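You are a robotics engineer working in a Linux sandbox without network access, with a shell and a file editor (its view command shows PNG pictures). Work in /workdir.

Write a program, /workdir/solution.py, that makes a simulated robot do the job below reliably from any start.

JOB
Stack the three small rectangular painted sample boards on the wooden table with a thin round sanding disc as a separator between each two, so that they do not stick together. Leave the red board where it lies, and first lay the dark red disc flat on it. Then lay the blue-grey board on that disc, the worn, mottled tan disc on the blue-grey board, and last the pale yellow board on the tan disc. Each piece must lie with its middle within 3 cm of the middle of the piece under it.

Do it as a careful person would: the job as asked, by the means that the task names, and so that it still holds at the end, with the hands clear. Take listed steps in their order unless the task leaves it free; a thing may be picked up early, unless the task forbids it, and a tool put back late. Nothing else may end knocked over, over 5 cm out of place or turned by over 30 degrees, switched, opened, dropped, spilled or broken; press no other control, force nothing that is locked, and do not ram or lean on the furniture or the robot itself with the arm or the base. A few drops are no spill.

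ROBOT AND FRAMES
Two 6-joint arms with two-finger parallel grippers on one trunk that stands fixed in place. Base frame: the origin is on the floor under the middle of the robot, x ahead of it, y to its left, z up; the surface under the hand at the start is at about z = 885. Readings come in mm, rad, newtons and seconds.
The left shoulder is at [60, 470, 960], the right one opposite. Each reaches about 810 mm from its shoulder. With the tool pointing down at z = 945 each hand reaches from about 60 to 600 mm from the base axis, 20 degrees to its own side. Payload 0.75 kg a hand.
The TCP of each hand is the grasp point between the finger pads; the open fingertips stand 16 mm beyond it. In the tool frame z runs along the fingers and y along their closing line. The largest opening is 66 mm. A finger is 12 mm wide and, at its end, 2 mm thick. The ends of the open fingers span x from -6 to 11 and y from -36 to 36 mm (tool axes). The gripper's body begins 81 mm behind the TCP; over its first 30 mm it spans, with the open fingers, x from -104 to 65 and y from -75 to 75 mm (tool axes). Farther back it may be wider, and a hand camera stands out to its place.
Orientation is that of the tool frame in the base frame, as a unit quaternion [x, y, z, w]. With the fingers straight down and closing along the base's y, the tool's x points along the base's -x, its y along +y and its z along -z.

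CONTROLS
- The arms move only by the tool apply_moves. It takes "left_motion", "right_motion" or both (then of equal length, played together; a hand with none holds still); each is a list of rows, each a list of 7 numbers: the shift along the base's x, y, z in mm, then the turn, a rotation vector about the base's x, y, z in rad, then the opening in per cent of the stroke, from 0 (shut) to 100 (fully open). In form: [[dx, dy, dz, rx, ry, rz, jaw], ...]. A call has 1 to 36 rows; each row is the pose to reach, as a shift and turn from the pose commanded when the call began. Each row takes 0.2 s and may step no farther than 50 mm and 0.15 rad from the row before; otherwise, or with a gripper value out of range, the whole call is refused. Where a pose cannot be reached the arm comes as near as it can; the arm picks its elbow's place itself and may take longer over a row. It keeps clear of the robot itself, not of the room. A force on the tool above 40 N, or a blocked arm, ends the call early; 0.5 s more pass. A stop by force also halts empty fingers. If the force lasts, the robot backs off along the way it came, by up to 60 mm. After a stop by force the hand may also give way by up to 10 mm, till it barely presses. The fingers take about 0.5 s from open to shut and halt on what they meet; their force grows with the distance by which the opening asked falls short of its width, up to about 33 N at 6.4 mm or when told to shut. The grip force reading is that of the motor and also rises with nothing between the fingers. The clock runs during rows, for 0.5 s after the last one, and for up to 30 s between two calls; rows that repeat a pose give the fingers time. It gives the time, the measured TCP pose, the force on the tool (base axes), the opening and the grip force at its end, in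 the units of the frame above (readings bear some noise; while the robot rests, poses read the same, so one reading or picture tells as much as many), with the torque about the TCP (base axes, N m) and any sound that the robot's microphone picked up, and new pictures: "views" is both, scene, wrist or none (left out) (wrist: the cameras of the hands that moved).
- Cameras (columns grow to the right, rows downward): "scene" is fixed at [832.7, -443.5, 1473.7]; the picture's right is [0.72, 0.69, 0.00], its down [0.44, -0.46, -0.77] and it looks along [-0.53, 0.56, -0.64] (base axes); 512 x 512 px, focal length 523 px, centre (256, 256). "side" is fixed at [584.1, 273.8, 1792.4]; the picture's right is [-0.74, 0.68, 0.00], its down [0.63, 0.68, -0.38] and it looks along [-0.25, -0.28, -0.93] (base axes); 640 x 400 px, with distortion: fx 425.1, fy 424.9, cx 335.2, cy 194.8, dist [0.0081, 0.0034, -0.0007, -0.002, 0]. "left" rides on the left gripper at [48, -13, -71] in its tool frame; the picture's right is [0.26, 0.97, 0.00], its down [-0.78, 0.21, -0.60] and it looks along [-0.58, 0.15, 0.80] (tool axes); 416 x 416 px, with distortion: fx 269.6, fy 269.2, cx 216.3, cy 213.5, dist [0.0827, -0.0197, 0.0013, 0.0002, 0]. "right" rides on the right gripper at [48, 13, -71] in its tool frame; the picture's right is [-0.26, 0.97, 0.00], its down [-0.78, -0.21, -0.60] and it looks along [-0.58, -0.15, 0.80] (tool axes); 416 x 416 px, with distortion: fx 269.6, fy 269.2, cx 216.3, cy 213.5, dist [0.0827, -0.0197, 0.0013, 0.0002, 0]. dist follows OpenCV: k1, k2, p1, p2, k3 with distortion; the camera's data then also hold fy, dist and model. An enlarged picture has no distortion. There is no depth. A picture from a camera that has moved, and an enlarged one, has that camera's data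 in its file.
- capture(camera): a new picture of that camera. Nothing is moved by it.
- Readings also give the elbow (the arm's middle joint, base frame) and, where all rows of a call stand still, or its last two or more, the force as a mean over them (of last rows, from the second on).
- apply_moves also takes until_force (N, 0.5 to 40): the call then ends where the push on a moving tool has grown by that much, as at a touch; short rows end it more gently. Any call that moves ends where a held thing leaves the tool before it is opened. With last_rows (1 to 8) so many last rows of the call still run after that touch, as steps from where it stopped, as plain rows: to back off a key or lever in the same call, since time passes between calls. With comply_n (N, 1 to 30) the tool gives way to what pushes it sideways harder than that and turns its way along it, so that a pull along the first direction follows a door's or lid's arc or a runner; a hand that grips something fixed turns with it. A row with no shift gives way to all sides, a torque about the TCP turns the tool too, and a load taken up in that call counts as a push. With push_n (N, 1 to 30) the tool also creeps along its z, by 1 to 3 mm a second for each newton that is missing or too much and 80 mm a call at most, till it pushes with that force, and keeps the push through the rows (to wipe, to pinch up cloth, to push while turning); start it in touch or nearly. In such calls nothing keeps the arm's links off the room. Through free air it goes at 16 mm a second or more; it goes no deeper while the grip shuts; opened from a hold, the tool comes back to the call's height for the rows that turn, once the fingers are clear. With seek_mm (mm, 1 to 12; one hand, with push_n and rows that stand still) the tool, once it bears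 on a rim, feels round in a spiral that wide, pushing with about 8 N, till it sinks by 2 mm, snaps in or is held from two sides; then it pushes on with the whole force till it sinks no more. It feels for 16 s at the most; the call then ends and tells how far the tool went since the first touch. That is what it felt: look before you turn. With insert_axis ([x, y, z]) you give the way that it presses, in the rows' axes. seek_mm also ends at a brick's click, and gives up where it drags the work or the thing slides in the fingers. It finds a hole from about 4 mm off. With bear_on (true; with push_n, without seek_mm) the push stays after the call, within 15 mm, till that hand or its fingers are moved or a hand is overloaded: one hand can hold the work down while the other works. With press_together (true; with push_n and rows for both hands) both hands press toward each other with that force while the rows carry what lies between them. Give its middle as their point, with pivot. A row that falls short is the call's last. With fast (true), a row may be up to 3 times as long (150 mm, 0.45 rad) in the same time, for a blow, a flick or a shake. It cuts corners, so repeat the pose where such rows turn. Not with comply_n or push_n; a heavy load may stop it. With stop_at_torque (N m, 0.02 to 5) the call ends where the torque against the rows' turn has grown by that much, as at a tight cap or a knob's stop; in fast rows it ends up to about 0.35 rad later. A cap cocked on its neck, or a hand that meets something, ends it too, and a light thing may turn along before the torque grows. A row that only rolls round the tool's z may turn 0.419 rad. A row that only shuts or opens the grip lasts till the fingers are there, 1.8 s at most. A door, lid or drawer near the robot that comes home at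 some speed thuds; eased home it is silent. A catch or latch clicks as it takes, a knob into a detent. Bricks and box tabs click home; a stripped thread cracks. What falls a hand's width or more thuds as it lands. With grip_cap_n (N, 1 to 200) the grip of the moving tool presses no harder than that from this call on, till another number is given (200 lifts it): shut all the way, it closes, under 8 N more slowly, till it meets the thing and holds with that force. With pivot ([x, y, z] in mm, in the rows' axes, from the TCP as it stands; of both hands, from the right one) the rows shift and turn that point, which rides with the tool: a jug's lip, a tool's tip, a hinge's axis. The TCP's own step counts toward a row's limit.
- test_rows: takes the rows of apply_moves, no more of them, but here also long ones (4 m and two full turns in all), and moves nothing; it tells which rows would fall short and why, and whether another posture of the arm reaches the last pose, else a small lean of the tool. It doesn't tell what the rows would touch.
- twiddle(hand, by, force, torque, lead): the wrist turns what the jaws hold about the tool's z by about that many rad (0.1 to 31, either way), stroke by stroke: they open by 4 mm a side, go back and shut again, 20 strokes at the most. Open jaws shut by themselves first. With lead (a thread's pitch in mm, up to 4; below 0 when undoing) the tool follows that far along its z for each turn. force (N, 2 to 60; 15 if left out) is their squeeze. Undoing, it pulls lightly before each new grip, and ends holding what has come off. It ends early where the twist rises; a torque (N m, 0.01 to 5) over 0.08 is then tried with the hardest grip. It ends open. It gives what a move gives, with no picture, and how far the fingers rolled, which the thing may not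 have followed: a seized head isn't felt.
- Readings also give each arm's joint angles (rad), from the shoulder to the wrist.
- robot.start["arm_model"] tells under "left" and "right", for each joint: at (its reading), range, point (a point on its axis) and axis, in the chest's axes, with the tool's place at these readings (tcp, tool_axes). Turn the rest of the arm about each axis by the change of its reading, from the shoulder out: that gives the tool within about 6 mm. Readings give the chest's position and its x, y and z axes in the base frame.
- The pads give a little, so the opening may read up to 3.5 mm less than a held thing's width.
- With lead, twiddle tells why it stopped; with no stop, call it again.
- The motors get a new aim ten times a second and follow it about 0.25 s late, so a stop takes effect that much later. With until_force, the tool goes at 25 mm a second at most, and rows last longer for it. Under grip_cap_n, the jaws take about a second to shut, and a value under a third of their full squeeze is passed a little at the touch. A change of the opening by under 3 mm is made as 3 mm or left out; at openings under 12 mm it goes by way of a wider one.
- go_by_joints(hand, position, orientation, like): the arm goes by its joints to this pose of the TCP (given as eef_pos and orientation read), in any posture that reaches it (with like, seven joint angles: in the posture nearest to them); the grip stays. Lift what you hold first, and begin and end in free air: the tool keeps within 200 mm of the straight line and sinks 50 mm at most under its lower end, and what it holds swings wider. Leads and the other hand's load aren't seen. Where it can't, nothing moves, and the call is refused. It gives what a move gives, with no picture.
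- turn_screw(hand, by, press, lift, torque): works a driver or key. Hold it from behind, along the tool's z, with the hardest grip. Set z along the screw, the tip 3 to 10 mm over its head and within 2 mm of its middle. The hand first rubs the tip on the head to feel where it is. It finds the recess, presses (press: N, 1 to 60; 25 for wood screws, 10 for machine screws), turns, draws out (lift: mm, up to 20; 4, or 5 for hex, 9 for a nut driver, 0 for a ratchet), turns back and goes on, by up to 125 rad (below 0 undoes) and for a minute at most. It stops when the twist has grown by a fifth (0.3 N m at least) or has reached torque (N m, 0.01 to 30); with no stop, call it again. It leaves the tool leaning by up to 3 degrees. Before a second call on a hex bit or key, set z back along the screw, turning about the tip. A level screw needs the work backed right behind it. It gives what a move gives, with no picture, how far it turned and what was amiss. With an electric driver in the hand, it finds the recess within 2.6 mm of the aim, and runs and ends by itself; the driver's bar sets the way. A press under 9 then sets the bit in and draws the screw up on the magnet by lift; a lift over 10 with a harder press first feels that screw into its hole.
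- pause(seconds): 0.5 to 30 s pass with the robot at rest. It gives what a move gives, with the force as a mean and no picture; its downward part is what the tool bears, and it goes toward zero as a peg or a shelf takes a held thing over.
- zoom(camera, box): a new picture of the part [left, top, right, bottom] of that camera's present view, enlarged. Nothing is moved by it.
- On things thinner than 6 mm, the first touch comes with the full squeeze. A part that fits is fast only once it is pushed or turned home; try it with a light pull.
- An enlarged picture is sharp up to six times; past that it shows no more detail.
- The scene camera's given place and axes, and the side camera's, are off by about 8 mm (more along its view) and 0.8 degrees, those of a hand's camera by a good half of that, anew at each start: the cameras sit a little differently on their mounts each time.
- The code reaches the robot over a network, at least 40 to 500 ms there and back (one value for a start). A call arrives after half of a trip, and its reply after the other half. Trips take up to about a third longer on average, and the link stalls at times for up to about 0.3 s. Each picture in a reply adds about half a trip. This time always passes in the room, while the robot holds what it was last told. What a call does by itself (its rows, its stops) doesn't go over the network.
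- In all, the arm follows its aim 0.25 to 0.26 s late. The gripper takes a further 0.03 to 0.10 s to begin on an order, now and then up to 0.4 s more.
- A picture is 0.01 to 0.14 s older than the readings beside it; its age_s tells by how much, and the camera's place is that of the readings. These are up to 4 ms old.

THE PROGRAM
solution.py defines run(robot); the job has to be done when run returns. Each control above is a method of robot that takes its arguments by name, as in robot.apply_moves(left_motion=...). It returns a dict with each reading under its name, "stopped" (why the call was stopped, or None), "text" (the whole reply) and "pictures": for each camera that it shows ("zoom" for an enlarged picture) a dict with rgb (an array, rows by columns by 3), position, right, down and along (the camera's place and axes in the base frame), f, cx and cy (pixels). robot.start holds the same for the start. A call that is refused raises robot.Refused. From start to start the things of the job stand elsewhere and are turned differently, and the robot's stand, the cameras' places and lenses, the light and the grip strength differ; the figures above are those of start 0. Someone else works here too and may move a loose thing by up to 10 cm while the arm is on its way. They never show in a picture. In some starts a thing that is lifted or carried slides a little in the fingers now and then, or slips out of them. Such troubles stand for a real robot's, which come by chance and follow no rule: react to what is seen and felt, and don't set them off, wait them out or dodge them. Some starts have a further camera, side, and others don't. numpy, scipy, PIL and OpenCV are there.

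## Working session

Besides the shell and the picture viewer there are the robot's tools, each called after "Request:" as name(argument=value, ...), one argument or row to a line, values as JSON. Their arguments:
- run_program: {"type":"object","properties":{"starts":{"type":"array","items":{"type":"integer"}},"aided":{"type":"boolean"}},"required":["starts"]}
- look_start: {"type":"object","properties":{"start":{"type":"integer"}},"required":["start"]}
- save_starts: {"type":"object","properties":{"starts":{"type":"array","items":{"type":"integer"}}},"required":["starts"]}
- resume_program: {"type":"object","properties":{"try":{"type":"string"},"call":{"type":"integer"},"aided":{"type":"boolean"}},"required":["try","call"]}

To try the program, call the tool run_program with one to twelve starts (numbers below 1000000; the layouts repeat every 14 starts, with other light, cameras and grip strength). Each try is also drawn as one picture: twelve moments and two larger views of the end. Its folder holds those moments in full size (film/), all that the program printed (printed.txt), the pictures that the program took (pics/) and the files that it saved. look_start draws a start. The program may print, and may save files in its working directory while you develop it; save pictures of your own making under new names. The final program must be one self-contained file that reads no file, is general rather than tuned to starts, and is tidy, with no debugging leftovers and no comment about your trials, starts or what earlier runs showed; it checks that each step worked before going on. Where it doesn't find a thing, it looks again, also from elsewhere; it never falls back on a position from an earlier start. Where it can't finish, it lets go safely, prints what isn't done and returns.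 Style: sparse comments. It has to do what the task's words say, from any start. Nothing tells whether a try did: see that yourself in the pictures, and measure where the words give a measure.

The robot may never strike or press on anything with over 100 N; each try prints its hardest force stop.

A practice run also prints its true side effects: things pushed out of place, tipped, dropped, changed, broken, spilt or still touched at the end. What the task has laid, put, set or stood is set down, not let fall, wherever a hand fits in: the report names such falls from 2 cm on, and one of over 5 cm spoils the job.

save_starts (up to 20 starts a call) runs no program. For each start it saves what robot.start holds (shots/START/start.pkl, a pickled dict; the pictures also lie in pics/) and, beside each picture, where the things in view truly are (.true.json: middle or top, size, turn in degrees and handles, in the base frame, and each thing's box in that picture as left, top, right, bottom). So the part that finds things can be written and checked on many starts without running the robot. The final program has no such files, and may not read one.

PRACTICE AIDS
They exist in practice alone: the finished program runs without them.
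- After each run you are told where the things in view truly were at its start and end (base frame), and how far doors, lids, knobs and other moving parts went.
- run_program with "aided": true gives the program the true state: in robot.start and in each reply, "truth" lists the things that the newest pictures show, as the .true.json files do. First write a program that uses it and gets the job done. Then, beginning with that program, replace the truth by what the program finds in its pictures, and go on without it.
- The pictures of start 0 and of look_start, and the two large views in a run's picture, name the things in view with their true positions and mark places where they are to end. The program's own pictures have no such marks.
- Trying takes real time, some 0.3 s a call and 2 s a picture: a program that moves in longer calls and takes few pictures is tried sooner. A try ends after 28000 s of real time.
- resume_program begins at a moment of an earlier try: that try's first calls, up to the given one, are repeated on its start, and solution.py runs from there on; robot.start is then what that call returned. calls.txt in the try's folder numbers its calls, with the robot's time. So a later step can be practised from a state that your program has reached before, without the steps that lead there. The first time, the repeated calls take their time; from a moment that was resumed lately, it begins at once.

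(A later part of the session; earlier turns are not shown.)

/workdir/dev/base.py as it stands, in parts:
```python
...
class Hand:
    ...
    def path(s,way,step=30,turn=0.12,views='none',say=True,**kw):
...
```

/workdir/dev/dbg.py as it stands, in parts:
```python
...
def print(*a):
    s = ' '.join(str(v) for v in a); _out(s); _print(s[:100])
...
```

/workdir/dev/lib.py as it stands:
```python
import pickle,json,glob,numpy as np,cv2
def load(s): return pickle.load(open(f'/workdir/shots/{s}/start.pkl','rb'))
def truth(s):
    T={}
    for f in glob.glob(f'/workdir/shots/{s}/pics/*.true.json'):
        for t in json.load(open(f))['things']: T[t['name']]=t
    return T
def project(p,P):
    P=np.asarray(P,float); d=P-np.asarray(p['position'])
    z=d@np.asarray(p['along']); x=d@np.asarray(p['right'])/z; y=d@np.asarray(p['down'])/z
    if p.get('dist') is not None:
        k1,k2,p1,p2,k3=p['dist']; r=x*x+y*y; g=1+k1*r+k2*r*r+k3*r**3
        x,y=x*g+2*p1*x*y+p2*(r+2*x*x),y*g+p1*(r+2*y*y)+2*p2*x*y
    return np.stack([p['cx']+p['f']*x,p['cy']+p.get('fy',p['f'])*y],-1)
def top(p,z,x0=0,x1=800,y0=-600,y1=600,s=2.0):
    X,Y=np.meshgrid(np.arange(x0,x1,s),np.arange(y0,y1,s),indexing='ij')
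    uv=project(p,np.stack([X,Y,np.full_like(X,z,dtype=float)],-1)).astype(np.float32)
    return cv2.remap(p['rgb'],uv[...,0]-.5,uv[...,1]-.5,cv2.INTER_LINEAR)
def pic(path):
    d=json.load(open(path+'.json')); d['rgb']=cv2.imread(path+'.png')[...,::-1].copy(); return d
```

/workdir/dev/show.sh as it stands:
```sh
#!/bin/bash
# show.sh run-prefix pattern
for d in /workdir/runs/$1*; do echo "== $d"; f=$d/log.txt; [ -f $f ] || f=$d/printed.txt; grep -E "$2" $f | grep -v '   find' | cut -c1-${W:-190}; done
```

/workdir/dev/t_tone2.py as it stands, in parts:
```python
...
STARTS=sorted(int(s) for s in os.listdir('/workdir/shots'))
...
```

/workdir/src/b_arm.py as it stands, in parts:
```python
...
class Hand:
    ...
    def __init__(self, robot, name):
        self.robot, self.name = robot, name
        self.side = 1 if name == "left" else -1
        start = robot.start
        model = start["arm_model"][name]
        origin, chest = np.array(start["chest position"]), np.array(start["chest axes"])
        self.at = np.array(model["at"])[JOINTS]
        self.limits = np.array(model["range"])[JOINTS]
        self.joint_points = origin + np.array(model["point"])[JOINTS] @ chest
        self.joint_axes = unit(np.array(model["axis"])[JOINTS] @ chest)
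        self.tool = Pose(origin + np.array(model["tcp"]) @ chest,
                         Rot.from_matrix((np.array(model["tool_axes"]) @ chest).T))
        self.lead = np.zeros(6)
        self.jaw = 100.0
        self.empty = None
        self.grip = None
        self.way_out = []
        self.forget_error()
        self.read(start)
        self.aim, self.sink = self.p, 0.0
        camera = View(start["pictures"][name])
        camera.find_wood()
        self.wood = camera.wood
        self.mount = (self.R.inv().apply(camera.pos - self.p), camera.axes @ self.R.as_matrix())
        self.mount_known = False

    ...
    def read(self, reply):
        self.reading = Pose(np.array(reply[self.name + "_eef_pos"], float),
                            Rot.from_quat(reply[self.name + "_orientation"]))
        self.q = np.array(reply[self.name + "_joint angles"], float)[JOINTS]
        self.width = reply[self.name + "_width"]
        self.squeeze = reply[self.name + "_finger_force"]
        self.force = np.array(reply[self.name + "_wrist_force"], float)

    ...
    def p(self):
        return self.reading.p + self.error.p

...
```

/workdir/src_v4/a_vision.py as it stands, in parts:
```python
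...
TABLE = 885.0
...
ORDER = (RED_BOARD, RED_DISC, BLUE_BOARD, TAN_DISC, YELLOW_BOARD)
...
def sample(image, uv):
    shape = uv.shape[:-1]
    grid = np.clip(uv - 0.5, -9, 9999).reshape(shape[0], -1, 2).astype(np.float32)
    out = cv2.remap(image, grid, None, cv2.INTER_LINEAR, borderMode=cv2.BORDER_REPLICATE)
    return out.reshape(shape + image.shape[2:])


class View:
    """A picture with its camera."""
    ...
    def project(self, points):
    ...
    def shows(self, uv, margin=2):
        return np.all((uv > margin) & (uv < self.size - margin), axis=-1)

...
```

```bash
cd /workdir && python3 - <<'E'
import pickle,numpy as np,cv2
S,R=pickle.load(open('dev/tone2.pkl','rb'))
far=np.array([np.linalg.norm((r['left'][1][2,:3]-(-0.39,0.64,-0.25))*(0.7,0.6,0.35)) for r in R]); o=np.argsort(-np.nan_to_num(far))[:3]; print([(S[i],far[i].round(2),R[i]['left'][1][2].round(2)) for i in o])
L=[(s,'scene') for s in (512241,501369,140005,600014,600070)]+[(S[i],'left') for i in o]
ims=[]
for s,c in L:
    im=cv2.resize(cv2.imread(f'shots/{s}/pics/000_{c}.png'),(400,400),interpolation=cv2.INTER_AREA); cv2.putText(im,f'{s} {c}',(4,14),0,.5,(0,255,0),1); ims.append(im)
cv2.imwrite('view/a.png',np.vstack([np.hstack(ims[:4]),np.hstack(ims[4:])]))
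E
```

```text
[(1, np.float64(0.41), array([-0.06,  0.09,  0.02,  1.  ])), (600111, np.float64(0.29), array([-0.16,  0.27,  0.  ,  1.  ])), (600055, np.float64(0.28), array([-0.16,  0.29,  0.05,  1.  ]))]
```

View /workdir/view/a.png

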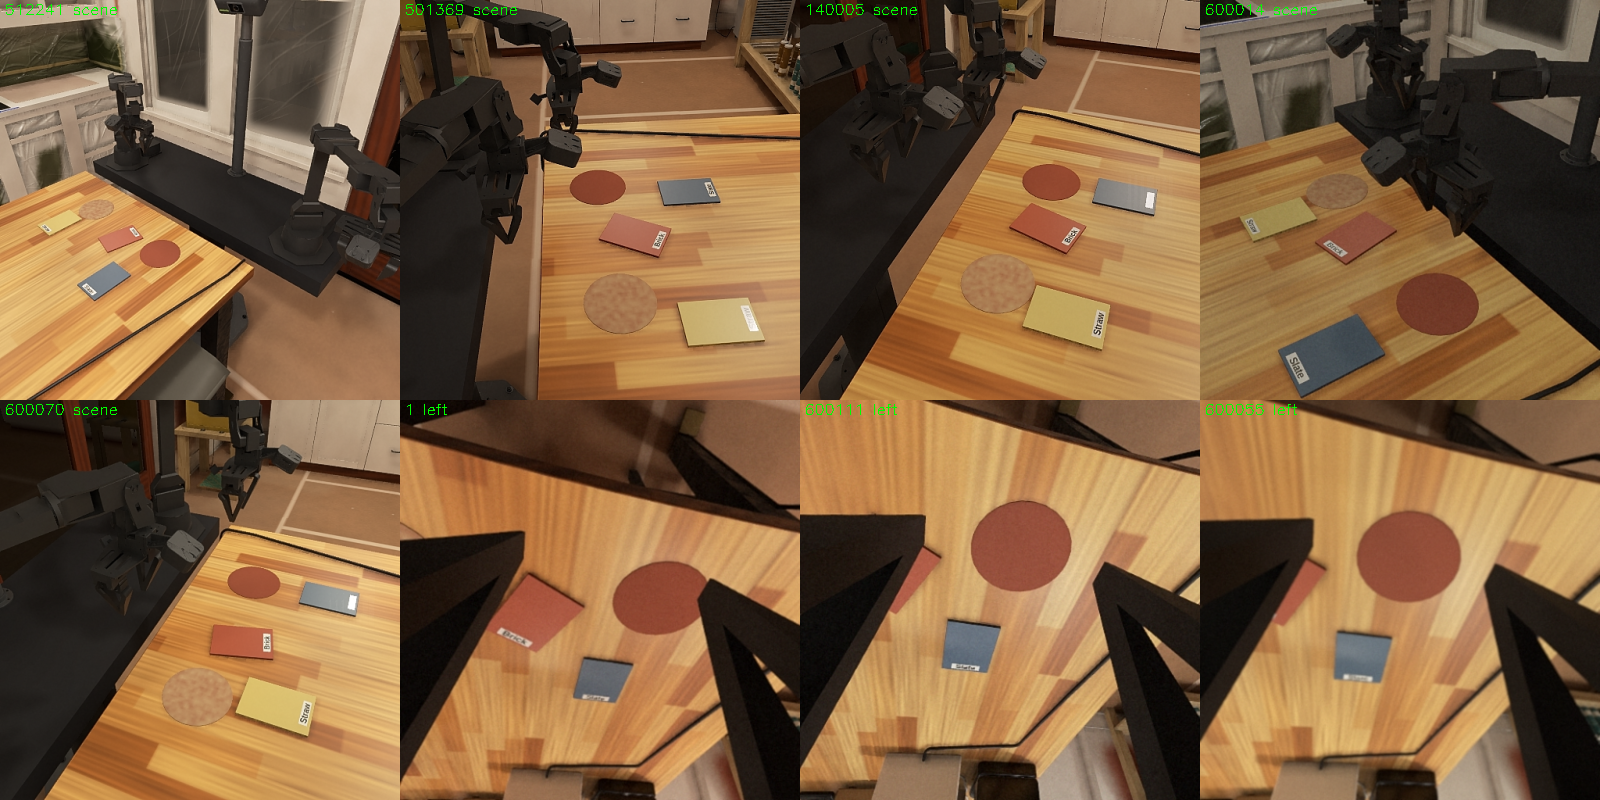

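```bash
cd /workdir && cat > dev/t_wood.py <<'E'
exec(open('/workdir/dev/t_tone2.py').read().split("def one(s)")[0])
S,R=pickle.load(open('/workdir/dev/tone2.pkl','rb'))
def one(s):
    St=load(s); res={}
    for cam in ('scene','side','left','right'):
        v=View(St['pictures'][cam])
        x, y = np.meshgrid(np.arange(320, 760, 6.0), np.arange(-340, 420, 6.0))
        uv = v.project(np.dstack([x, y, np.full_like(x, TABLE)]))
        tone = sample(v.tone, uv)[v.shows(uv)]
        w = tone[(tone[:, 1] < -0.25) & (tone[:, 0] < 0.6) & (tone[:, 2] > 3.9)]
        o=[np.median(w,axis=0)]
        for q in (70,50,30): o.append(np.median(w[w[:,1]<np.percentile(w[:,1],q)],axis=0))
        k=w[:,1]+0.9*w[:,0]
        for q in (70,50,30,15): o.append(np.median(w[k<np.percentile(k,q)],axis=0))
        res[cam]=np.array(o)
    return res
with Pool(2) as p: W=p.map(one,S)
for j in range(8):
    print('--- option',j)
    for k,piece in enumerate(ORDER):
        T={cam:np.array([r[cam][1][k,:3]+r[cam][0]-w[cam][j] for r,w in zip(R,W)]) for cam in ('scene','side','left','right')}
        m=np.nanmedian(np.vstack(list(T.values())),axis=0)
        print(f'{piece.name:18s}',m,*[f"{cam} {np.nanpercentile(np.linalg.norm((T[cam]-m)*piece.weight,axis=1),[50,95,100])}" for cam in T if np.isfinite(T[cam]).any()])
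E
python3 dev/t_wood.py 2>/dev/null
```

```text
(no output)
```

```bash
cd /workdir && sed -i 's/split("def one(s)")/split("def one"+"(s)")/' dev/t_wood.py && python3 -W ignore dev/t_wood.py 2>&1 | tail -50
```

```text
multiprocessing.pool.RemoteTraceback: 
"""
Traceback (most recent call last):
  File "/workdir/dev/t_wood.py", line 12, in one
    for q in (70,50,30): o.append(np.median(w[w[:,1]<np.percentile(w[:,1],q)],axis=0))
                                                     ~~~~~~~~~~~~~^^^^^^^^^^
IndexError: index -1 is out of bounds for axis 0 with size 0
"""

The above exception was the direct cause of the following exception:

Traceback (most recent call last):
  File "/workdir/dev/t_wood.py", line 17, in <module>
    with Pool(2) as p: W=p.map(one,S)
                         ~~~~~^^^^^^^
IndexError: index -1 is out of bounds for axis 0 with size 0
```

```bash
cd /workdir && python3 - <<'E'
exec(open('/workdir/dev/t_tone2.py').read().split("def one"+"(s)")[0])
cnt={c:[] for c in ('scene','side','left','right')}
for s in STARTS:
    St=load(s)
    for cam in cnt:
        if cam not in St['pictures']: print(s,'no',cam); continue
        v=View(St['pictures'][cam])
        x, y = np.meshgrid(np.arange(320, 760, 6.0), np.arange(-340, 420, 6.0))
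        uv = v.project(np.dstack([x, y, np.full_like(x, TABLE)]))
        tone = sample(v.tone, uv)[v.shows(uv)]
        w = tone[(tone[:, 1] < -0.25) & (tone[:, 0] < 0.6) & (tone[:, 2] > 3.9)]
        cnt[cam].append((len(w),len(tone),s))
for c in cnt: print(c,sorted(cnt[c])[:6])
E
```

```text
scene [(4459, 5413, 600025), (4554, 5462, 600081), (4583, 5525, 600011), (5346, 5983, 600053), (5466, 6410, 600001), (5474, 6369, 600015)]
side [(6375, 7618, 600067), (6592, 7681, 600019), (6719, 7773, 10), (6741, 7816, 600091), (6744, 8668, 600031), (6758, 7836, 600002)]
left [(0, 0, 512241), (0, 0, 600032), (0, 0, 600074), (0, 0, 600101), (1334, 2416, 600081), (1658, 3198, 600025)]
right [(2238, 2707, 600071), (2782, 3353, 600001), (2939, 3386, 600015), (3003, 3668, 600051), (3150, 3687, 600037), (3440, 4261, 600079)]
```

```bash
cd /workdir && python3 - <<'E'
import sys; sys.path.insert(0,'dev')
from lib import *
ims=[]
for s in (512241,600032,600074,600101):
    S=load(s); print(s,S['left_eef_pos'],S['left_orientation'],S['left_joint angles'],S['left_width'],S['right_eef_pos'])
    for c in ('scene','left'):
        im=cv2.resize(cv2.imread(f'shots/{s}/pics/000_{c}.png'),(400,400),interpolation=cv2.INTER_AREA); cv2.putText(im,f'{s} {c}',(4,14),0,.5,(0,255,0),1); ims.append(im)
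cv2.imwrite('view/a.png',np.vstack([np.hstack(ims[:4]),np.hstack(ims[4:])]))
import os
P=np.array([[*load(s)['left_eef_pos'],*load(s)['right_eef_pos'],*load(s)['chest position'],load(s)['chest axes'][0][1]] for s in os.listdir('shots')]); np.set_printoptions(precision=2,suppress=True,linewidth=200); print(np.percentile(P,[0,5,50,95,100],axis=0))
E
dev/show.sh 034_start512241 'start fit|shift|wrist|NOTE'; head -5 runs/034_start512241/calls.txt
```

```text
512241 [327.9, 719.0, 1089.0] [-0.001, 1.0, -0.013, -0.014] [-0.749, 0.052, 0.0, 1.412, 0.0, 1.716, -0.749] 65.9 [267.6, -111.8, 1096.8]
600032 [306.1, 738.6, 1061.6] [0.0, 1.0, -0.013, -0.012] [-0.829, 0.04, 0.0, 1.517, 0.0, 1.62, -0.829] 65.9 [265.2, -117.4, 1077.7]
600074 [306.4, 738.9, 1065.1] [0.0, 1.0, -0.012, -0.011] [-0.829, 0.04, 0.0, 1.506, 0.0, 1.63, -0.829] 65.9 [280.2, -75.4, 1101.5]
600101 [314.9, 731.3, 1067.7] [-0.001, 1.0, -0.013, -0.013] [-0.798, 0.044, 0.0, 1.492, -0.002, 1.642, -0.796] 66.1 [278.2, -82.0, 1093.5]
[[ 259.9    61.   1040.4   262.6  -264.7  1040.2    -0.3    -0.2   959.7     0.  ]
 [ 265.74   92.8  1041.4   266.32 -195.65 1040.5    -0.2    -0.13  959.8     0.  ]
 [ 319.55  163.7  1066.3   294.85  -98.55 1042.95   -0.      0.    960.      0.  ]
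 [ 369.31  335.1  1123.48  346.51  -22.68 1101.05    0.2     0.2   960.13    0.  ]
 [ 416.9   738.9  1157.4   400.2    -2.1  1131.      0.2     0.2   960.2     0.  ]]
== /workdir/runs/034_start512241
[8 11s] start fit [-22.6 -17.   -0.5] [ 0.6  0.8 -1. ] (0.98 0.96)
[8 11s] shift [-22.6 -17.   22.1]
[30 44s] wrist [-4.8 -8.4 -0.2] [ 0.3 -1.4  0.9] (1.00 1.00) x [5.  8.3 0.1]
[32 46s] wrist [-4.2 -8.1  0.4] [ 0.2 -1.4  0.9] (0.91 0.96) x [-0.6 -0.3 -0.6]
[73 117s] wrist [-5.9 -6.3  0.7] [-0.1 -1.2  0.5] (0.94 1.00) x [ 6.   6.2 -0.8]
[75 119s] wrist [-5.2 -6.8  0.3] [-0.2 -1.3  0.6] (0.91 1.00) x [-0.7  0.5  0.4]
[111 178s] wrist [-8.7 -0.7  0.7] [-2.2 -1.2  2.1] (0.96 1.00) x [ 8.7  0.5 -0.9]
[113 181s] wrist [-7.9 -2.3  1.2] [-2.1 -1.2  2.2] (0.98 1.00) x [-0.8  1.5 -0.4]
[153 248s] wrist [-9.6  0.1  3.1] [-2.7 -1.   1.8] (0.93 1.00) x [ 9.6 -0.3 -3.3]
[155 250s] wrist [-8.9 -0.2  2.7] [-2.6 -1.   1.8] (0.96 1.00) x [-0.7  0.3  0.4]
1 5.9 s apply_moves
2 11.1 s apply_moves
3 11.4 s capture
4 13.8 s zoom
5 14.2 s zoom
```

View /workdir/view/a.png

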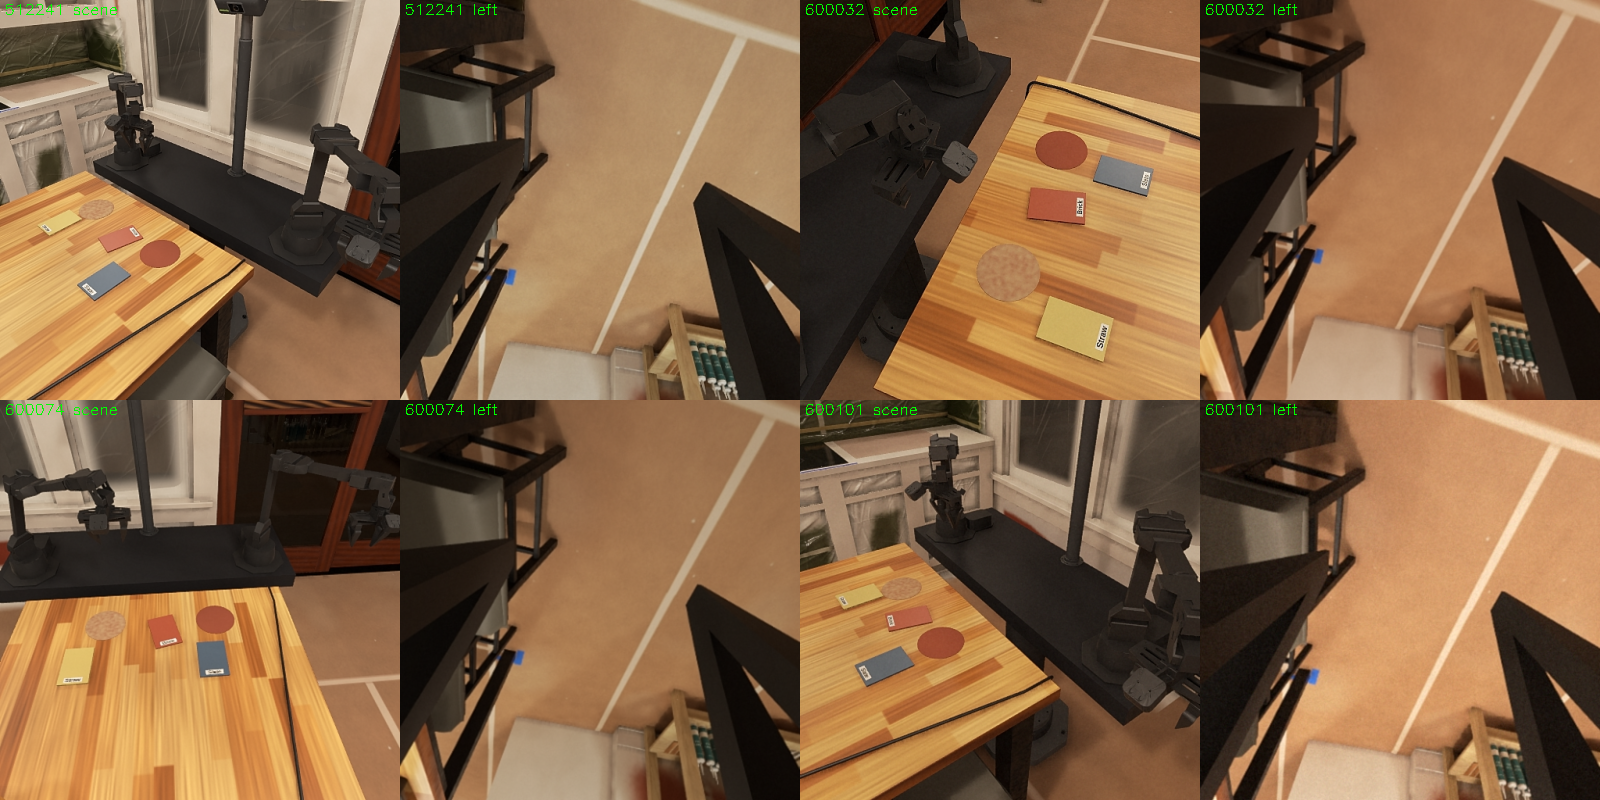

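```bash
cd /workdir && ls && wc -l src/*.py dev/*.py && cat src/a_vision.py
```

```text
dev
pics
runs
shots
solution.py
src
src_v1
src_v2
src_v3
src_v4
start0
view
   279 src/a_vision.py
   289 src/b_arm.py
   644 src/c_job.py
    55 dev/base.py
    23 dev/col.py
    58 dev/dbg.py
    20 dev/hook_mislay.py
    29 dev/hook_moved.py
    26 dev/hook_slip.py
    23 dev/kin.py
    20 dev/lib.py
    26 dev/mk_bench.py
    20 dev/new_fit.py
    36 dev/probe_drag.py
    39 dev/probe_kp.py
     5 dev/score.py
    13 dev/sheet.py
    27 dev/t_6006.py
    14 dev/t_b2.py
    37 dev/t_bench.py
    38 dev/t_depth.py
    14 dev/t_e2.py
    17 dev/t_e3.py
    14 dev/t_edge.py
     8 dev/t_edge_view.py
    17 dev/t_find.py
    41 dev/t_fing.py
    18 dev/t_frame.py
    13 dev/t_kp.py
    15 dev/t_lag.py
    33 dev/t_plan.py
    16 dev/t_reach.py
    41 dev/t_sag.py
    33 dev/t_tone.py
    37 dev/t_tone2.py
    23 dev/t_wood.py
    32 dev/tips.py
  2093 total
"""Stacks three sample boards with a sanding disc between each two.

Every piece is wider than the jaws. It is slid part way over the table's front
edge, taken by its faces, carried low and lowered on to the stack on one finger.
"""
from collections import namedtuple

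import cv2
import numpy as np
from scipy.spatial.transform import Rotation as Rot

TABLE = 885.0
UP = np.array([0.0, 0.0, 1.0])

# tone: log(R/G), log(B/G) and log brightness, less those of the wood
Piece = namedtuple("Piece", "name round length width thick tone weight")
RED_BOARD = Piece("red board", False, 125, 85, 6, (0.39, 0.21, -0.30), (1.0, 0.6, 0.3))
RED_DISC = Piece("dark red disc", True, 128, 128, 2, (0.35, 0.24, -0.38), (1.0, 0.6, 0.3))
BLUE_BOARD = Piece("blue-grey board", False, 125, 85, 6, (-0.39, 0.64, -0.25), (0.7, 0.6, 0.35))
TAN_DISC = Piece("tan disc", True, 128, 128, 2, (-0.02, 0.24, 0.0), (0.8, 1.3, 0.5))
YELLOW_BOARD = Piece("pale yellow board", False, 125, 85, 6, (-0.17, 0.05, 0.17), (1.8, 0.5, 0.5))
ORDER = (RED_BOARD, RED_DISC, BLUE_BOARD, TAN_DISC, YELLOW_BOARD)

# p: middle of the top face; R: x along the length, z out of the face
Pose = namedtuple("Pose", "p R")


def unit(v):
    v = np.asarray(v, float)
    return v / np.maximum(np.linalg.norm(v, axis=-1, keepdims=True), 1e-9)


def flat(angle):
    return np.array([np.cos(angle), np.sin(angle), 0.0])


def gap(a, b):
    return float(np.hypot(a[0] - b[0], a[1] - b[1]))


def sample(image, uv):
    shape = uv.shape[:-1]
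    grid = np.clip(uv - 0.5, -9, 9999).reshape(shape[0], -1, 2).astype(np.float32)
    out = cv2.remap(image, grid, None, cv2.INTER_LINEAR, borderMode=cv2.BORDER_REPLICATE)
    return out.reshape(shape + image.shape[2:])


class View:
    """A picture with its camera."""

    def __init__(self, picture):
        self.pos = np.array(picture["position"], float)
        self.axes = Rot.from_matrix([picture[k] for k in ("right", "down", "along")]).as_matrix()
        self.focal = np.array([picture["f"], picture.get("fy") or picture["f"]], float)
        self.centre = np.array([picture["cx"], picture["cy"]], float)
        self.dist = picture.get("dist")
        self.rgb = cv2.GaussianBlur(np.asarray(picture["rgb"], np.float32), (0, 0), 0.8)
        self.size = np.array(self.rgb.shape[1::-1])
        log = np.log(cv2.GaussianBlur(self.rgb, (0, 0), 0.7) + 6)
        self.tone = np.dstack([log[..., 0] - log[..., 1], log[..., 2] - log[..., 1], log.mean(-1)])
        self.wood = None

    def project(self, points):
        local = (np.asarray(points, float) - self.pos) @ self.axes.T
        xy = local[..., :2] / np.maximum(local[..., 2:], 1.0)
        if self.dist is not None:
            k1, k2, p1, p2, k3 = self.dist
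            x, y = xy[..., 0], xy[..., 1]
            r = np.minimum(x * x + y * y, 2.0)
            gain = 1 + r * (k1 + r * (k2 + r * k3))
            xy = np.stack([x * gain + 2 * p1 * x * y + p2 * (r + 2 * x * x),
                           y * gain + p1 * (r + 2 * y * y) + 2 * p2 * x * y], -1)
        return self.centre + self.focal * xy

    def shows(self, uv, margin=2):
        return np.all((uv > margin) & (uv < self.size - margin), axis=-1)

    def find_wood(self):
        x, y = np.meshgrid(np.arange(320, 760, 6.0), np.arange(-340, 420, 6.0))
        uv = self.project(np.dstack([x, y, np.full_like(x, TABLE)]))
        tone = sample(self.tone, uv)[self.shows(uv)]
        warm = tone[(tone[:, 1] < -0.25) & (tone[:, 0] < 0.6) & (tone[:, 2] > 3.9)]
        self.wood = np.median(warm if len(warm) > 40 else self.tone.reshape(-1, 3), axis=0)

    def unlike(self, piece, tone=None):
        """Per pixel, 0 for the piece's colour up to 1 for any other."""
        tone = self.wood + piece.tone if tone is None else tone
        far = np.linalg.norm((self.tone - tone) * piece.weight, axis=-1)
        return (far ** 2 / (far ** 2 + 0.17 ** 2)).astype(np.float32)

    def not_table(self):
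        grey = np.clip((self.tone[..., 1] - self.wood[1] - 0.10) / 0.2, 0, 1)
        dark = np.clip((self.wood[2] - self.tone[..., 2] - 0.35) / 0.5, 0, 1)
        return np.maximum(grey, dark).astype(np.float32)


def polyline(corners, step):
    """Points along the corners, and the way that the line runs at each."""
    points, ways = [], []
    for a, b in zip(corners[:-1], corners[1:]):
        n = max(2, int(np.linalg.norm(b - a) / step))
        points.append(a + np.outer((np.arange(n) + 0.5) / n, b - a))
        ways.append(np.tile(unit(b - a), (n, 1)))
    return np.vstack(points), np.vstack(ways)


def outline(piece, pose):
    """Points on the rim of the top face, the tangents there and the outward normals."""
    if piece.round:
        a = np.linspace(0, 2 * np.pi, 96, endpoint=False)
        points = np.column_stack([np.cos(a), np.sin(a), 0 * a]) * piece.length / 2
        ways = np.cross(UP, unit(points))
    else:
        signs = np.array([[1, 1, 0], [-1, 1, 0], [-1, -1, 0], [1, -1, 0], [1, 1, 0]])
        points, ways = polyline(signs * [piece.length / 2, piece.width / 2, 0], 4.3)
    return pose.p + pose.R.apply(points), pose.R.apply(ways), pose.R.apply(np.cross(ways, UP))


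def shifted(x, pivot, points):
    return pivot + x[:3] + Rot.from_rotvec(x[3:]).apply(points - pivot)


def find_edges(view, uv, normal, unlike, reach):
    """Offsets along the normals to the nearest strong edge, and their strengths."""
    t = np.arange(-reach - 2, reach + 2.01, 0.5)
    line = uv[:, None] + t[None, :, None] * normal[:, None]
    if reach > 3:
        profile = sample(unlike, line)
        slope = profile[:, 8:] - profile[:, :-8]
    else:
        profile = sample(view.rgb, line)
        slope = np.linalg.norm(profile[:, 6:-2] - profile[:, 2:-6], axis=-1) / 40
    t = t[4:-4]
    best = np.argmax(slope * np.exp(-0.5 * (t / reach) ** 2), axis=1)
    rows = np.arange(len(uv))
    k = np.clip(best, 1, len(t) - 2)
    a, b, c = slope[rows, k - 1], slope[rows, k], slope[rows, k + 1]
    offset = t[k] + 0.25 * np.clip((c - a) / np.maximum(2 * b - a - c, 1e-6), -2, 2)
    seen = view.shows(uv + offset[:, None] * normal) & view.shows(uv)
    return offset, np.clip(b / 0.3, 0, 1) * seen


def fit(view, contours, pivot, spread, reaches, start=None):
    """Moves the contours, as one body, on to their edges in the picture.

    A contour is (points, tangents, normals, unlike). spread is the expected size of the
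    shift (mm) and the turn about pivot (rad). Gives that move and each contour's support.
    """
    spread = np.maximum(np.asarray(spread, float), 1e-6)
    x = np.zeros(6) if start is None else np.array(start, float)
    points, ways, outs = (np.vstack([c[i] for c in contours]) for i in range(3))
    ends = np.cumsum([0] + [len(c[0]) for c in contours])
    parts = [slice(a, b) for a, b in zip(ends[:-1], ends[1:])]

    def place(x):
        uv, ahead, beside = (view.project(shifted(x, pivot, points + d)) for d in (0, ways, outs))
        normal = unit((ahead - uv)[:, ::-1] * [1, -1])
        return uv, normal * np.sign(np.sum(normal * (beside - uv), axis=1))[:, None]

    for reach in reaches:
        uv, normal = place(x)
        found = [find_edges(view, uv[s], normal[s], c[3], reach) for s, c in zip(parts, contours)]
        offset, strength = (np.concatenate(v) for v in zip(*found))
        steps = np.diag([0.1] * 3 + [0.001] * 3)
        slope = np.column_stack([np.sum((view.project(shifted(x + d, pivot, points)) - uv) * normal, axis=1)
                                 / d.sum() for d in steps]) * spread
        noise, change = 0.8 + 0.3 * reach, np.zeros(6)
        for tolerance in (1.0, 0.6, 0.35, 0.25, 0.25):
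            w = strength / (1 + ((offset - slope @ change) / (tolerance * reach)) ** 2) ** 2 / noise ** 2
            change = np.linalg.solve(slope.T @ (slope * w[:, None]) + np.eye(6),
                                     slope.T @ (w * offset) - x / spread)
        x = x + change * spread

    uv, normal = place(x)
    support = []
    for s, c in zip(parts, contours):
        offset, strength = find_edges(view, uv[s], normal[s], c[3], 3)
        rise = sample(c[3], uv[s] + 3 * normal[s]) - sample(c[3], uv[s] - 3 * normal[s])
        found = np.sum((np.abs(offset) < 1.5) & (strength > 0.4) & (rise > 0.06))
        support.append(float(found / max(view.shows(uv[s]).sum(), 0.6 * len(offset), 1)))
    return x, support


def moved(pose, x, pivot):
    return Pose(shifted(x, pivot, pose.p), Rot.from_rotvec(x[3:]) * pose.R)


def face_tone(view, piece, pose):
    points = outline(piece, pose)[0]
    uv = view.project(np.vstack([pose.p + k * (points - pose.p) for k in (0.3, 0.5, 0.7)]))
    tone = sample(view.tone, uv)[view.shows(uv)]
    return np.median(tone, axis=0) if len(tone) else view.wood + piece.tone


def settle(view, piece, pose, spread, reach):
    """Refines a piece's pose; gives it with the share of its rim that was seen."""
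    contour = outline(piece, pose) + (view.unlike(piece),)
    x, _ = fit(view, [contour], pose.p, spread, (reach, reach, max(4, reach / 2)))
    contour = contour[:3] + (view.unlike(piece, face_tone(view, piece, moved(pose, x, pose.p))),)
    x, support = fit(view, [contour], pose.p, spread, (max(4, reach / 3), 4, 2.5, 2), x)
    return moved(pose, x, pose.p), support[0]


def candidates(view, piece, z, near=None, radius=None):
    """The likeliest places of a piece that lies flat with its top at z."""
    cell = 2.5
    low, high = np.array([150.0, -540.0]), np.array([880.0, 640.0])
    if near is not None:
        low, high = near[:2] - radius - 85, near[:2] + radius + 85
    x, y = np.meshgrid(*(np.arange(a, b, cell) for a, b in zip(low, high)), indexing="ij")
    uv = view.project(np.dstack([x, y, np.full_like(x, z)]))
    seen = view.shows(uv).astype(np.float32)
    unlike = cv2.GaussianBlur(sample(view.unlike(piece), uv), (0, 0), 1.0)
    grad = np.stack(np.gradient(unlike)) * seen
    grad = (grad / np.sqrt((grad ** 2).sum(0) + 0.04 ** 2)).astype(np.float32)
    # Near a known place, what the dark hand hides counts neither for nor against the piece.
    lit = seen * (sample(view.tone, uv)[..., 2] > view.wood[2] - (9 if near is None else 0.95))
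    best, yaws = np.full(x.shape, -9.0), np.zeros(x.shape)
    for yaw in [0.0] if piece.round else np.radians(np.arange(0, 180, 6)):
        points, _, outs = outline(piece, Pose(np.zeros(3), Rot.from_rotvec(yaw * UP)))
        kernels = np.zeros((4, 65, 65), np.float32)
        for scale, k, value in ((1, 0, outs[:, 0]), (1, 1, outs[:, 1]), (0.8, 2, 0.5), (0.4, 2, 0.5), (0.9, 3, 1)):
            i, j = np.round(points[:, :2].T * scale / cell).astype(int) + 32
            np.add.at(kernels[k], (i, j), value / len(points))
        rim_x, rim_y, face, shown = (cv2.filter2D(image, -1, kernel, borderType=cv2.BORDER_REPLICATE)
                                     for image, kernel in zip((*grad, unlike * lit, lit), kernels))
        score = (rim_x + rim_y - 0.5 * face) / np.maximum(0.15 + 0.85 * shown, 0.5)
        yaws[score > best] = yaw
        best = np.maximum(best, score)
    if near is not None:
        best[np.hypot(x - near[0], y - near[1]) > radius] = -9
    for _ in range(3):
        k = np.unravel_index(np.argmax(best), best.shape)
        if best[k] < 0.05:
            return
        yield Pose(np.array([x[k], y[k], z]), Rot.from_rotvec(yaws[k] * UP)), best[k]
        best[np.hypot(x - x[k], y - y[k]) < 30] = -9


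def find_table_edge(view, middle, across, along, cell):
    """The front edge as x = a + b * y, or None: the innermost line that runs right across a patch."""
    x, y = np.meshgrid(np.arange(-across, across, cell), np.linspace(-along, along, 110))
    uv = view.project(middle + np.dstack([x, y, 0 * x]))
    rgb, seen = sample(view.rgb, uv), view.shows(uv)
    step = np.linalg.norm(rgb[:, 8:] - rgb[:, :-8], axis=-1) / np.exp(view.wood[2])
    step[~(seen[:, 8:] & seen[:, :-8])] = np.nan
    at, y = x[0, 4:-4], y[:, 0]

    def strength(b):
        rows = np.sort([np.interp(at + b * v, at, row) for v, row in zip(y, step)], axis=0)
        count = np.isfinite(rows).sum(axis=0)
        return np.where(count > 30, rows[(0.25 * count).astype(int), np.arange(len(at))], 0)

    b = max(np.arange(-0.1, 0.101, 0.004), key=lambda b: np.sum(strength(b) ** 3))
    s = strength(b)
    peaks = [k for k in range(5, len(at) - 5) if s[k] > 0.05 and s[k] == s[k - 5:k + 6].max()]
    return (middle[0] + at[peaks[-1]] - b * middle[1], b) if peaks else None


def on_edge(edge, y):
    return np.array([edge[0] + edge[1] * y, y, TABLE])


def edge_line(edge, y0, y1):
    points, ways = polyline([on_edge(edge, y0), on_edge(edge, y1)], 6.0)
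    return points, ways, np.cross(UP, ways)


def finger_outline(opening):
    """The outline of both fingertips as a hand's camera sees them, in tool axes."""
    parts = []
    for side in (-1, 1):
        y = opening / 2
        for ends, out in (([[14.3, y + 9.6, -8], [8.5, y + 2, 16]], (1, 0, 0)),
                          ([[8.5, y, 16], [-1.3, y, 16]], (0, -side, 0)),
                          ([[-1.3, y, 16], [-7.8, y + 1.2, -8]], (0, -side, 0))):
            points, ways = polyline(np.array(ends) * [1, side, 1], 1.2)
            parts.append((points, ways, np.tile(out, (len(points), 1))))
    return tuple(np.vstack(v) for v in zip(*parts))
```

```bash
cd /workdir && cat src/b_arm.py
```

```text
JOINTS = [0, 1, 3, 4, 5, 6]
STROKE = 66.0
TIP = 16.0
FINGERTIP = np.array([3.6, 0, TIP])
PRESS_FORCE = 7.0
STIFFNESS = 1.5
SAG = 0.049
PRESS_TILT, GRIP_TILT = np.radians([65, 28])


class Trouble(Exception):
    """A step did not work."""


def grip_frame(side, tilt, heading):
    """Fingers along heading and tilted down by tilt, one above the other."""
    along = flat(heading) * np.cos(tilt) - UP * np.sin(tilt)
    closing = side * (flat(heading) * np.sin(tilt) + UP * np.cos(tilt))
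    return Rot.from_matrix(np.column_stack([np.cross(closing, along), closing, along]))


class Hand:
    """One arm. Its poses are readings plus the error that its camera last showed."""

    def __init__(self, robot, name):
        self.robot, self.name = robot, name
        self.side = 1 if name == "left" else -1
        start = robot.start
        model = start["arm_model"][name]
        origin, chest = np.array(start["chest position"]), np.array(start["chest axes"])
        self.at = np.array(model["at"])[JOINTS]
        self.limits = np.array(model["range"])[JOINTS]
        self.joint_points = origin + np.array(model["point"])[JOINTS] @ chest
        self.joint_axes = unit(np.array(model["axis"])[JOINTS] @ chest)
        self.tool = Pose(origin + np.array(model["tcp"]) @ chest,
                         Rot.from_matrix((np.array(model["tool_axes"]) @ chest).T))
        self.lead = np.zeros(6)
        self.jaw = 100.0
        self.empty = None
        self.grip = None
        self.way_out = []
        self.forget_error()
        self.read(start)
        self.aim, self.sink = self.p, 0.0
        camera = View(start["pictures"][name])
        camera.find_wood()
        self.wood = camera.wood
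        self.mount = (self.R.inv().apply(camera.pos - self.p), camera.axes @ self.R.as_matrix())
        self.mount_known = False

    def forget_error(self):
        self.error = Pose(np.zeros(3), Rot.identity())

    def read(self, reply):
        self.reading = Pose(np.array(reply[self.name + "_eef_pos"], float),
                            Rot.from_quat(reply[self.name + "_orientation"]))
        self.q = np.array(reply[self.name + "_joint angles"], float)[JOINTS]
        self.width = reply[self.name + "_width"]
        self.squeeze = reply[self.name + "_finger_force"]
        self.force = np.array(reply[self.name + "_wrist_force"], float)

    @property
    def p(self):
        return self.reading.p + self.error.p

    @property
    def R(self):
        return self.error.R * self.reading.R

    @property
    def held(self):
        return Pose(self.p + self.R.apply(self.grip.p), self.R * self.grip.R)

    def lower_finger(self, depth, jaw):
        """The point on the lower finger's face, depth behind its tip, in tool axes."""
        return np.array([3.6, -self.side * (jaw / 200 * STROKE + 0.05 * depth), TIP - depth])

    def on_lower_finger(self, point, depth, tilt, heading, jaw):
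        """The waypoint that puts that point of the lower finger at a given point."""
        R = grip_frame(self.side, tilt, heading)
        return point - R.apply(self.lower_finger(depth, jaw)), R, jaw

    def forward(self, q):
        turn, shift, axes, points = np.eye(3), np.zeros(3), [], []
        for axis, point, angle in zip(self.joint_axes, self.joint_points, q - self.at):
            axes.append(turn @ axis)
            points.append(turn @ point + shift)
            step = cv2.Rodrigues(axes[-1] * angle)[0]
            turn, shift = step @ turn, step @ (shift - points[-1]) + points[-1]
        p = turn @ self.tool.p + shift
        jacobian = np.vstack([np.cross(axes, p - np.array(points)).T, 200 * np.array(axes).T])
        return Pose(p, Rot.from_matrix(turn) * self.tool.R), jacobian

    def inverse(self, goal, q):
        for _ in range(40):
            pose, jacobian = self.forward(q)
            miss = np.r_[goal.p - pose.p, 200 * (goal.R * pose.R.inv()).as_rotvec()]
            if np.linalg.norm(miss) < 0.1:
                break
            step = np.linalg.solve(jacobian.T @ jacobian + 25 * np.eye(6), jacobian.T @ miss)
            q = q + step / max(1, np.abs(step).max() / 0.3)
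        return q, np.linalg.norm(miss)

    def reaches(self, p, R, elbow=0.6):
        """Whether the pose lies well clear of joint limits, a straight elbow and a straight wrist."""
        q, miss = self.inverse(Pose(p, R), np.array([1.1, 0.3, 1.7, -0.7, 1.2, 0.0]))
        inside = np.all((q > self.limits[:, 0] + 0.12) & (q < self.limits[:, 1] - 0.12))
        return miss < 1 and inside and q[2] > elbow and q[4] > 0.35

    def rows(self, way, step, turn):
        """Rows through the waypoints (p, R, jaw). The aim makes up for friction and sag."""
        here = Pose(self.p, self.R)
        model = self.forward(self.q)[0]
        origin = self.forward(self.q + self.lead)[0]
        p0, R0, q, lead, last = here.p, here.R, self.q, self.lead, np.zeros(7)
        to_reading = self.error.R.inv()
        for p1, R1, jaw in way:
            spin = (R1 * R0.inv()).as_rotvec()
            n = int(max(1, np.ceil(np.linalg.norm(p1 - p0) / step), np.ceil(np.linalg.norm(spin) / turn)))
            for share in np.arange(1, n + 1) / n:
                p, R = p0 + share * (p1 - p0), Rot.from_rotvec(share * spin) * R0
                goal = Pose(model.p + p - here.p, to_reading * R * self.reading.R.inv() * model.R)
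                q_next, miss = self.inverse(goal, q)
                if miss > 5:
                    raise Trouble(f"the {self.name} hand cannot reach {np.round(p)}")
                radius = gap(goal.p, self.joint_points[0])
                lag = np.array([3.5, 6 + 0.027 * radius, 7, 4, 3, 4]) / 1000
                lead = np.clip(lead + 6 * (q_next - q), -lag, lag)
                aim = self.forward(q_next + lead)[0]
                droop = SAG * (radius - gap(model.p, self.joint_points[0]))
                row = np.r_[aim.p - origin.p + droop * UP, (aim.R * origin.R.inv()).as_rotvec(), jaw]
                change = np.r_[(row - last)[:6], 0]
                # A stretched arm that moves fast reads its own friction as a collision.
                haste = abs(q_next[2] - q[2]) / np.clip(0.12 * q_next[2] - 0.06, 0.03, 0.2)
                extra = int(max(np.linalg.norm(change[:3]) / 42, np.linalg.norm(change[3:]) / 0.13, haste))
                for k in range(extra, -1, -1):
                    yield row - change * k / (extra + 1), lead
                q, last = q_next, row
            p0, R0 = p1, R1

    def play(self, rows):
        motion = [[float(v) for v in row] for row in rows]
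        try:
            reply = self.robot.apply_moves(**{self.name + "_motion": motion}, views="none")
        except self.robot.Refused as refusal:
            raise Trouble(f"a move was refused: {refusal}") from refusal
        self.read(reply)
        self.jaw = motion[-1][6]
        if reply["stopped"]:
            self.lead = np.zeros(6)
            raise Trouble(f"the {self.name} hand was stopped: {reply['stopped']}")

    def follow(self, way, step=20.0, turn=0.08):
        plan = list(self.rows(way, step, turn))
        base = np.zeros(7)
        for first in range(0, len(plan), 36):
            part = plan[first:first + 36]
            back = Rot.from_rotvec(base[3:6]).inv()
            self.lead = part[-1][1]
            self.play([[*(row[:3] - base[:3]), *(Rot.from_rotvec(row[3:6]) * back).as_rotvec(), row[6]]
                       for row, _ in part])
            base = part[-1][0]

    def go(self, p, R=None, jaw=None, step=20.0, within=None):
        R, jaw = self.R if R is None else R, self.jaw if jaw is None else jaw
        self.follow([(p, R, jaw)], step)
        for _ in range(3 if within else 0):
            if np.linalg.norm(p - self.p) < within and (R * self.R.inv()).magnitude() < 0.025:
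                break
            self.follow([(p, R, jaw)], 8.0)

    def park(self):
        self.forget_error()
        self.follow([(np.array([*self.p[:2], max(self.p[2], 975)]), self.R, self.jaw),
                     (np.array([215.0, 250.0 * self.side, 1040.0]), grip_frame(self.side, PRESS_TILT, 0), 100)])

    def withdraw(self):
        """Backs out from whatever the fingers are at, and parks."""
        way, self.way_out, self.grip = self.way_out, [], None
        if way:
            self.follow(way, 8.0)
        self.park()

    def set_jaw(self, *openings):
        self.play([[0, 0, 0, 0, 0, 0, jaw] for jaw in openings])

    def shut_empty(self):
        self.set_jaw(0, 0)
        self.empty = (self.width, self.squeeze)

    def holds(self):
        return self.width > self.empty[0] + 0.35 or self.squeeze > 1.2 * self.empty[1]

    def press_frame(self, points, elbow, across=None):
        """A frame in which the fingertips reach all these points, or None. It may have to head across a push."""
        options = np.radians([(65, 0), (58, -15), (52, -20), (75, 15)]) * [1, self.side]
        if across is not None:
            options[:, 1] = (np.arctan2(across[1], across[0]) + self.side * np.pi / 3) % np.pi - np.pi / 2
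            options[:, 1] -= self.side * np.pi / 3
        for tilt, heading in options:
            R = grip_frame(self.side, tilt, heading)
            if all(self.reaches(point - R.apply(FINGERTIP), R, elbow) for point in points):
                return R
        return None

    def press(self, z):
        """Lowers the fingertips, expected to touch with the TCP at z, till they stop following."""
        self.follow([(np.array([*self.p[:2], z + 9]), self.R, 0)], 5.0)
        # The arm is stiffer near its shoulder.
        step = 4 * min(1.0, gap(self.p, self.joint_points[0]) / 380) ** 2
        short = 0.0
        while self.p[2] > z - 16:
            before = self.p[2]
            self.follow([(self.p - step * UP, self.R, 0)], 4.0)
            sunk = before - self.p[2]
            log("press", self.p[2] - z, self.force)
            short = short + step - sunk if sunk < 0.75 * step else 0.0
            if short > 1.1 * step and sunk < 0.4 * step:
                self.aim, self.sink = self.p - short * UP, 3 * step
                return
        raise Trouble("the fingertips found nothing to press on")

    def steer(self, aims, step):
        """Moves the aim, which in contact lies off the hand's pose, through these points."""
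        self.follow([(self.p + aim - self.aim, self.R, self.jaw) for aim in aims], step)
        self.aim = aims[-1]

    def drag(self, goal):
        """Draws the pressing fingertips level to a point, keeping their push about steady."""
        stages = int(np.ceil((gap(goal, self.p) - 3) / 55))
        for left in range(stages, 0, -1):
            way = (goal - self.p) * [1, 1, 0] / left
            self.steer([self.p + way + 3 * unit(way) - self.sink * UP], 12.0 if np.linalg.norm(way) > 30 else 6.0)
            log("drag", self.p, "strain", self.aim - self.p, self.force)
            self.sink = np.clip(self.sink + np.clip(0.7 * (PRESS_FORCE - self.force[2]) / STIFFNESS, -5, 5), 5, 24)

    def skim(self, goal):
        """Raises the pressing fingertips just clear, moves them level to a point and comes away."""
        start = self.p + 2.5 * UP
        self.steer([start], 4.0)
        self.go(start, step=4, within=1.5)
        log("skim from", self.p - start)
        end = np.array([*goal[:2], start[2]])
        self.follow([(end, self.R, 0)], 5.0)
        log("skim to", self.p - end, self.force)
        back = end + 12 * unit(start - end) + 3 * UP
        self.follow([(back, self.R, 0), (back + 50 * UP, self.R, 0)], 10.0)

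    def let_up(self):
        self.steer([self.p - 0.5 * self.sink * UP, self.p + 12 * UP, self.p + 50 * UP], 14.0)

    def view(self, picture=None):
        """The hand camera's picture, placed by the hand's pose."""
        if picture is None:
            picture = self.robot.capture(camera=self.name)["pictures"][self.name]
        view = View(picture)
        view.wood = self.wood
        if not self.mount_known and self.width > 60:
            view.pos, view.axes = self.mount
            light = np.clip((view.tone[..., 2] - view.wood[2] + 1.2) / 0.6, 0, 1).astype(np.float32)
            x, support = fit(view, [finger_outline(self.width) + (light,)], view.pos,
                             (4, 4, 4, 0.005, 0.005, 0.005), (35, 25, 12, 6, 3, 2))
            if support[0] > 0.8:
                self.mount = (view.pos - x[:3], view.axes @ Rot.from_rotvec(x[3:]).as_matrix())
                self.mount_known = True
        view.pos = self.p + self.R.apply(self.mount[0])
        view.axes = self.mount[1] @ self.R.as_matrix().T
        return view

    def correct(self, x):
        """Takes in a fit by which the world seemed moved by x about the TCP."""
        back = Rot.from_rotvec(x[3:]).inv()
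        self.error = Pose(self.error.p - back.apply(x[:3]), back * self.error.R)


def fit_widely(view, things, others, pivot, spread):
    """Fits pieces and other contours, as one body, from several first guesses."""
    contours = [outline(piece, pose) + (view.unlike(piece),) for piece, pose in things] + others
    shares = np.array([1.0] * len(things) + [0.35] * len(others))
    tries = []
    for start in [np.zeros(3)] + [k * 1.2 * spread[0] * axis for axis in view.axes[:2] for k in (-1, 1)]:
        x, _ = fit(view, contours, pivot, spread, (40, 28, 16, 8), np.r_[start, 0, 0, 0])
        tuned = [outline(piece, pose) + (view.unlike(piece, face_tone(view, piece, moved(pose, x, pivot))),)
                 for piece, pose in things]
        x, support = fit(view, tuned + others, pivot, spread, (12, 7, 4, 2.5, 2), x)
        tries.append((shares @ support - 0.01 * np.sum((x / spread) ** 2), x, support))
    return max(tries, key=lambda t: t[0])[1:]
```

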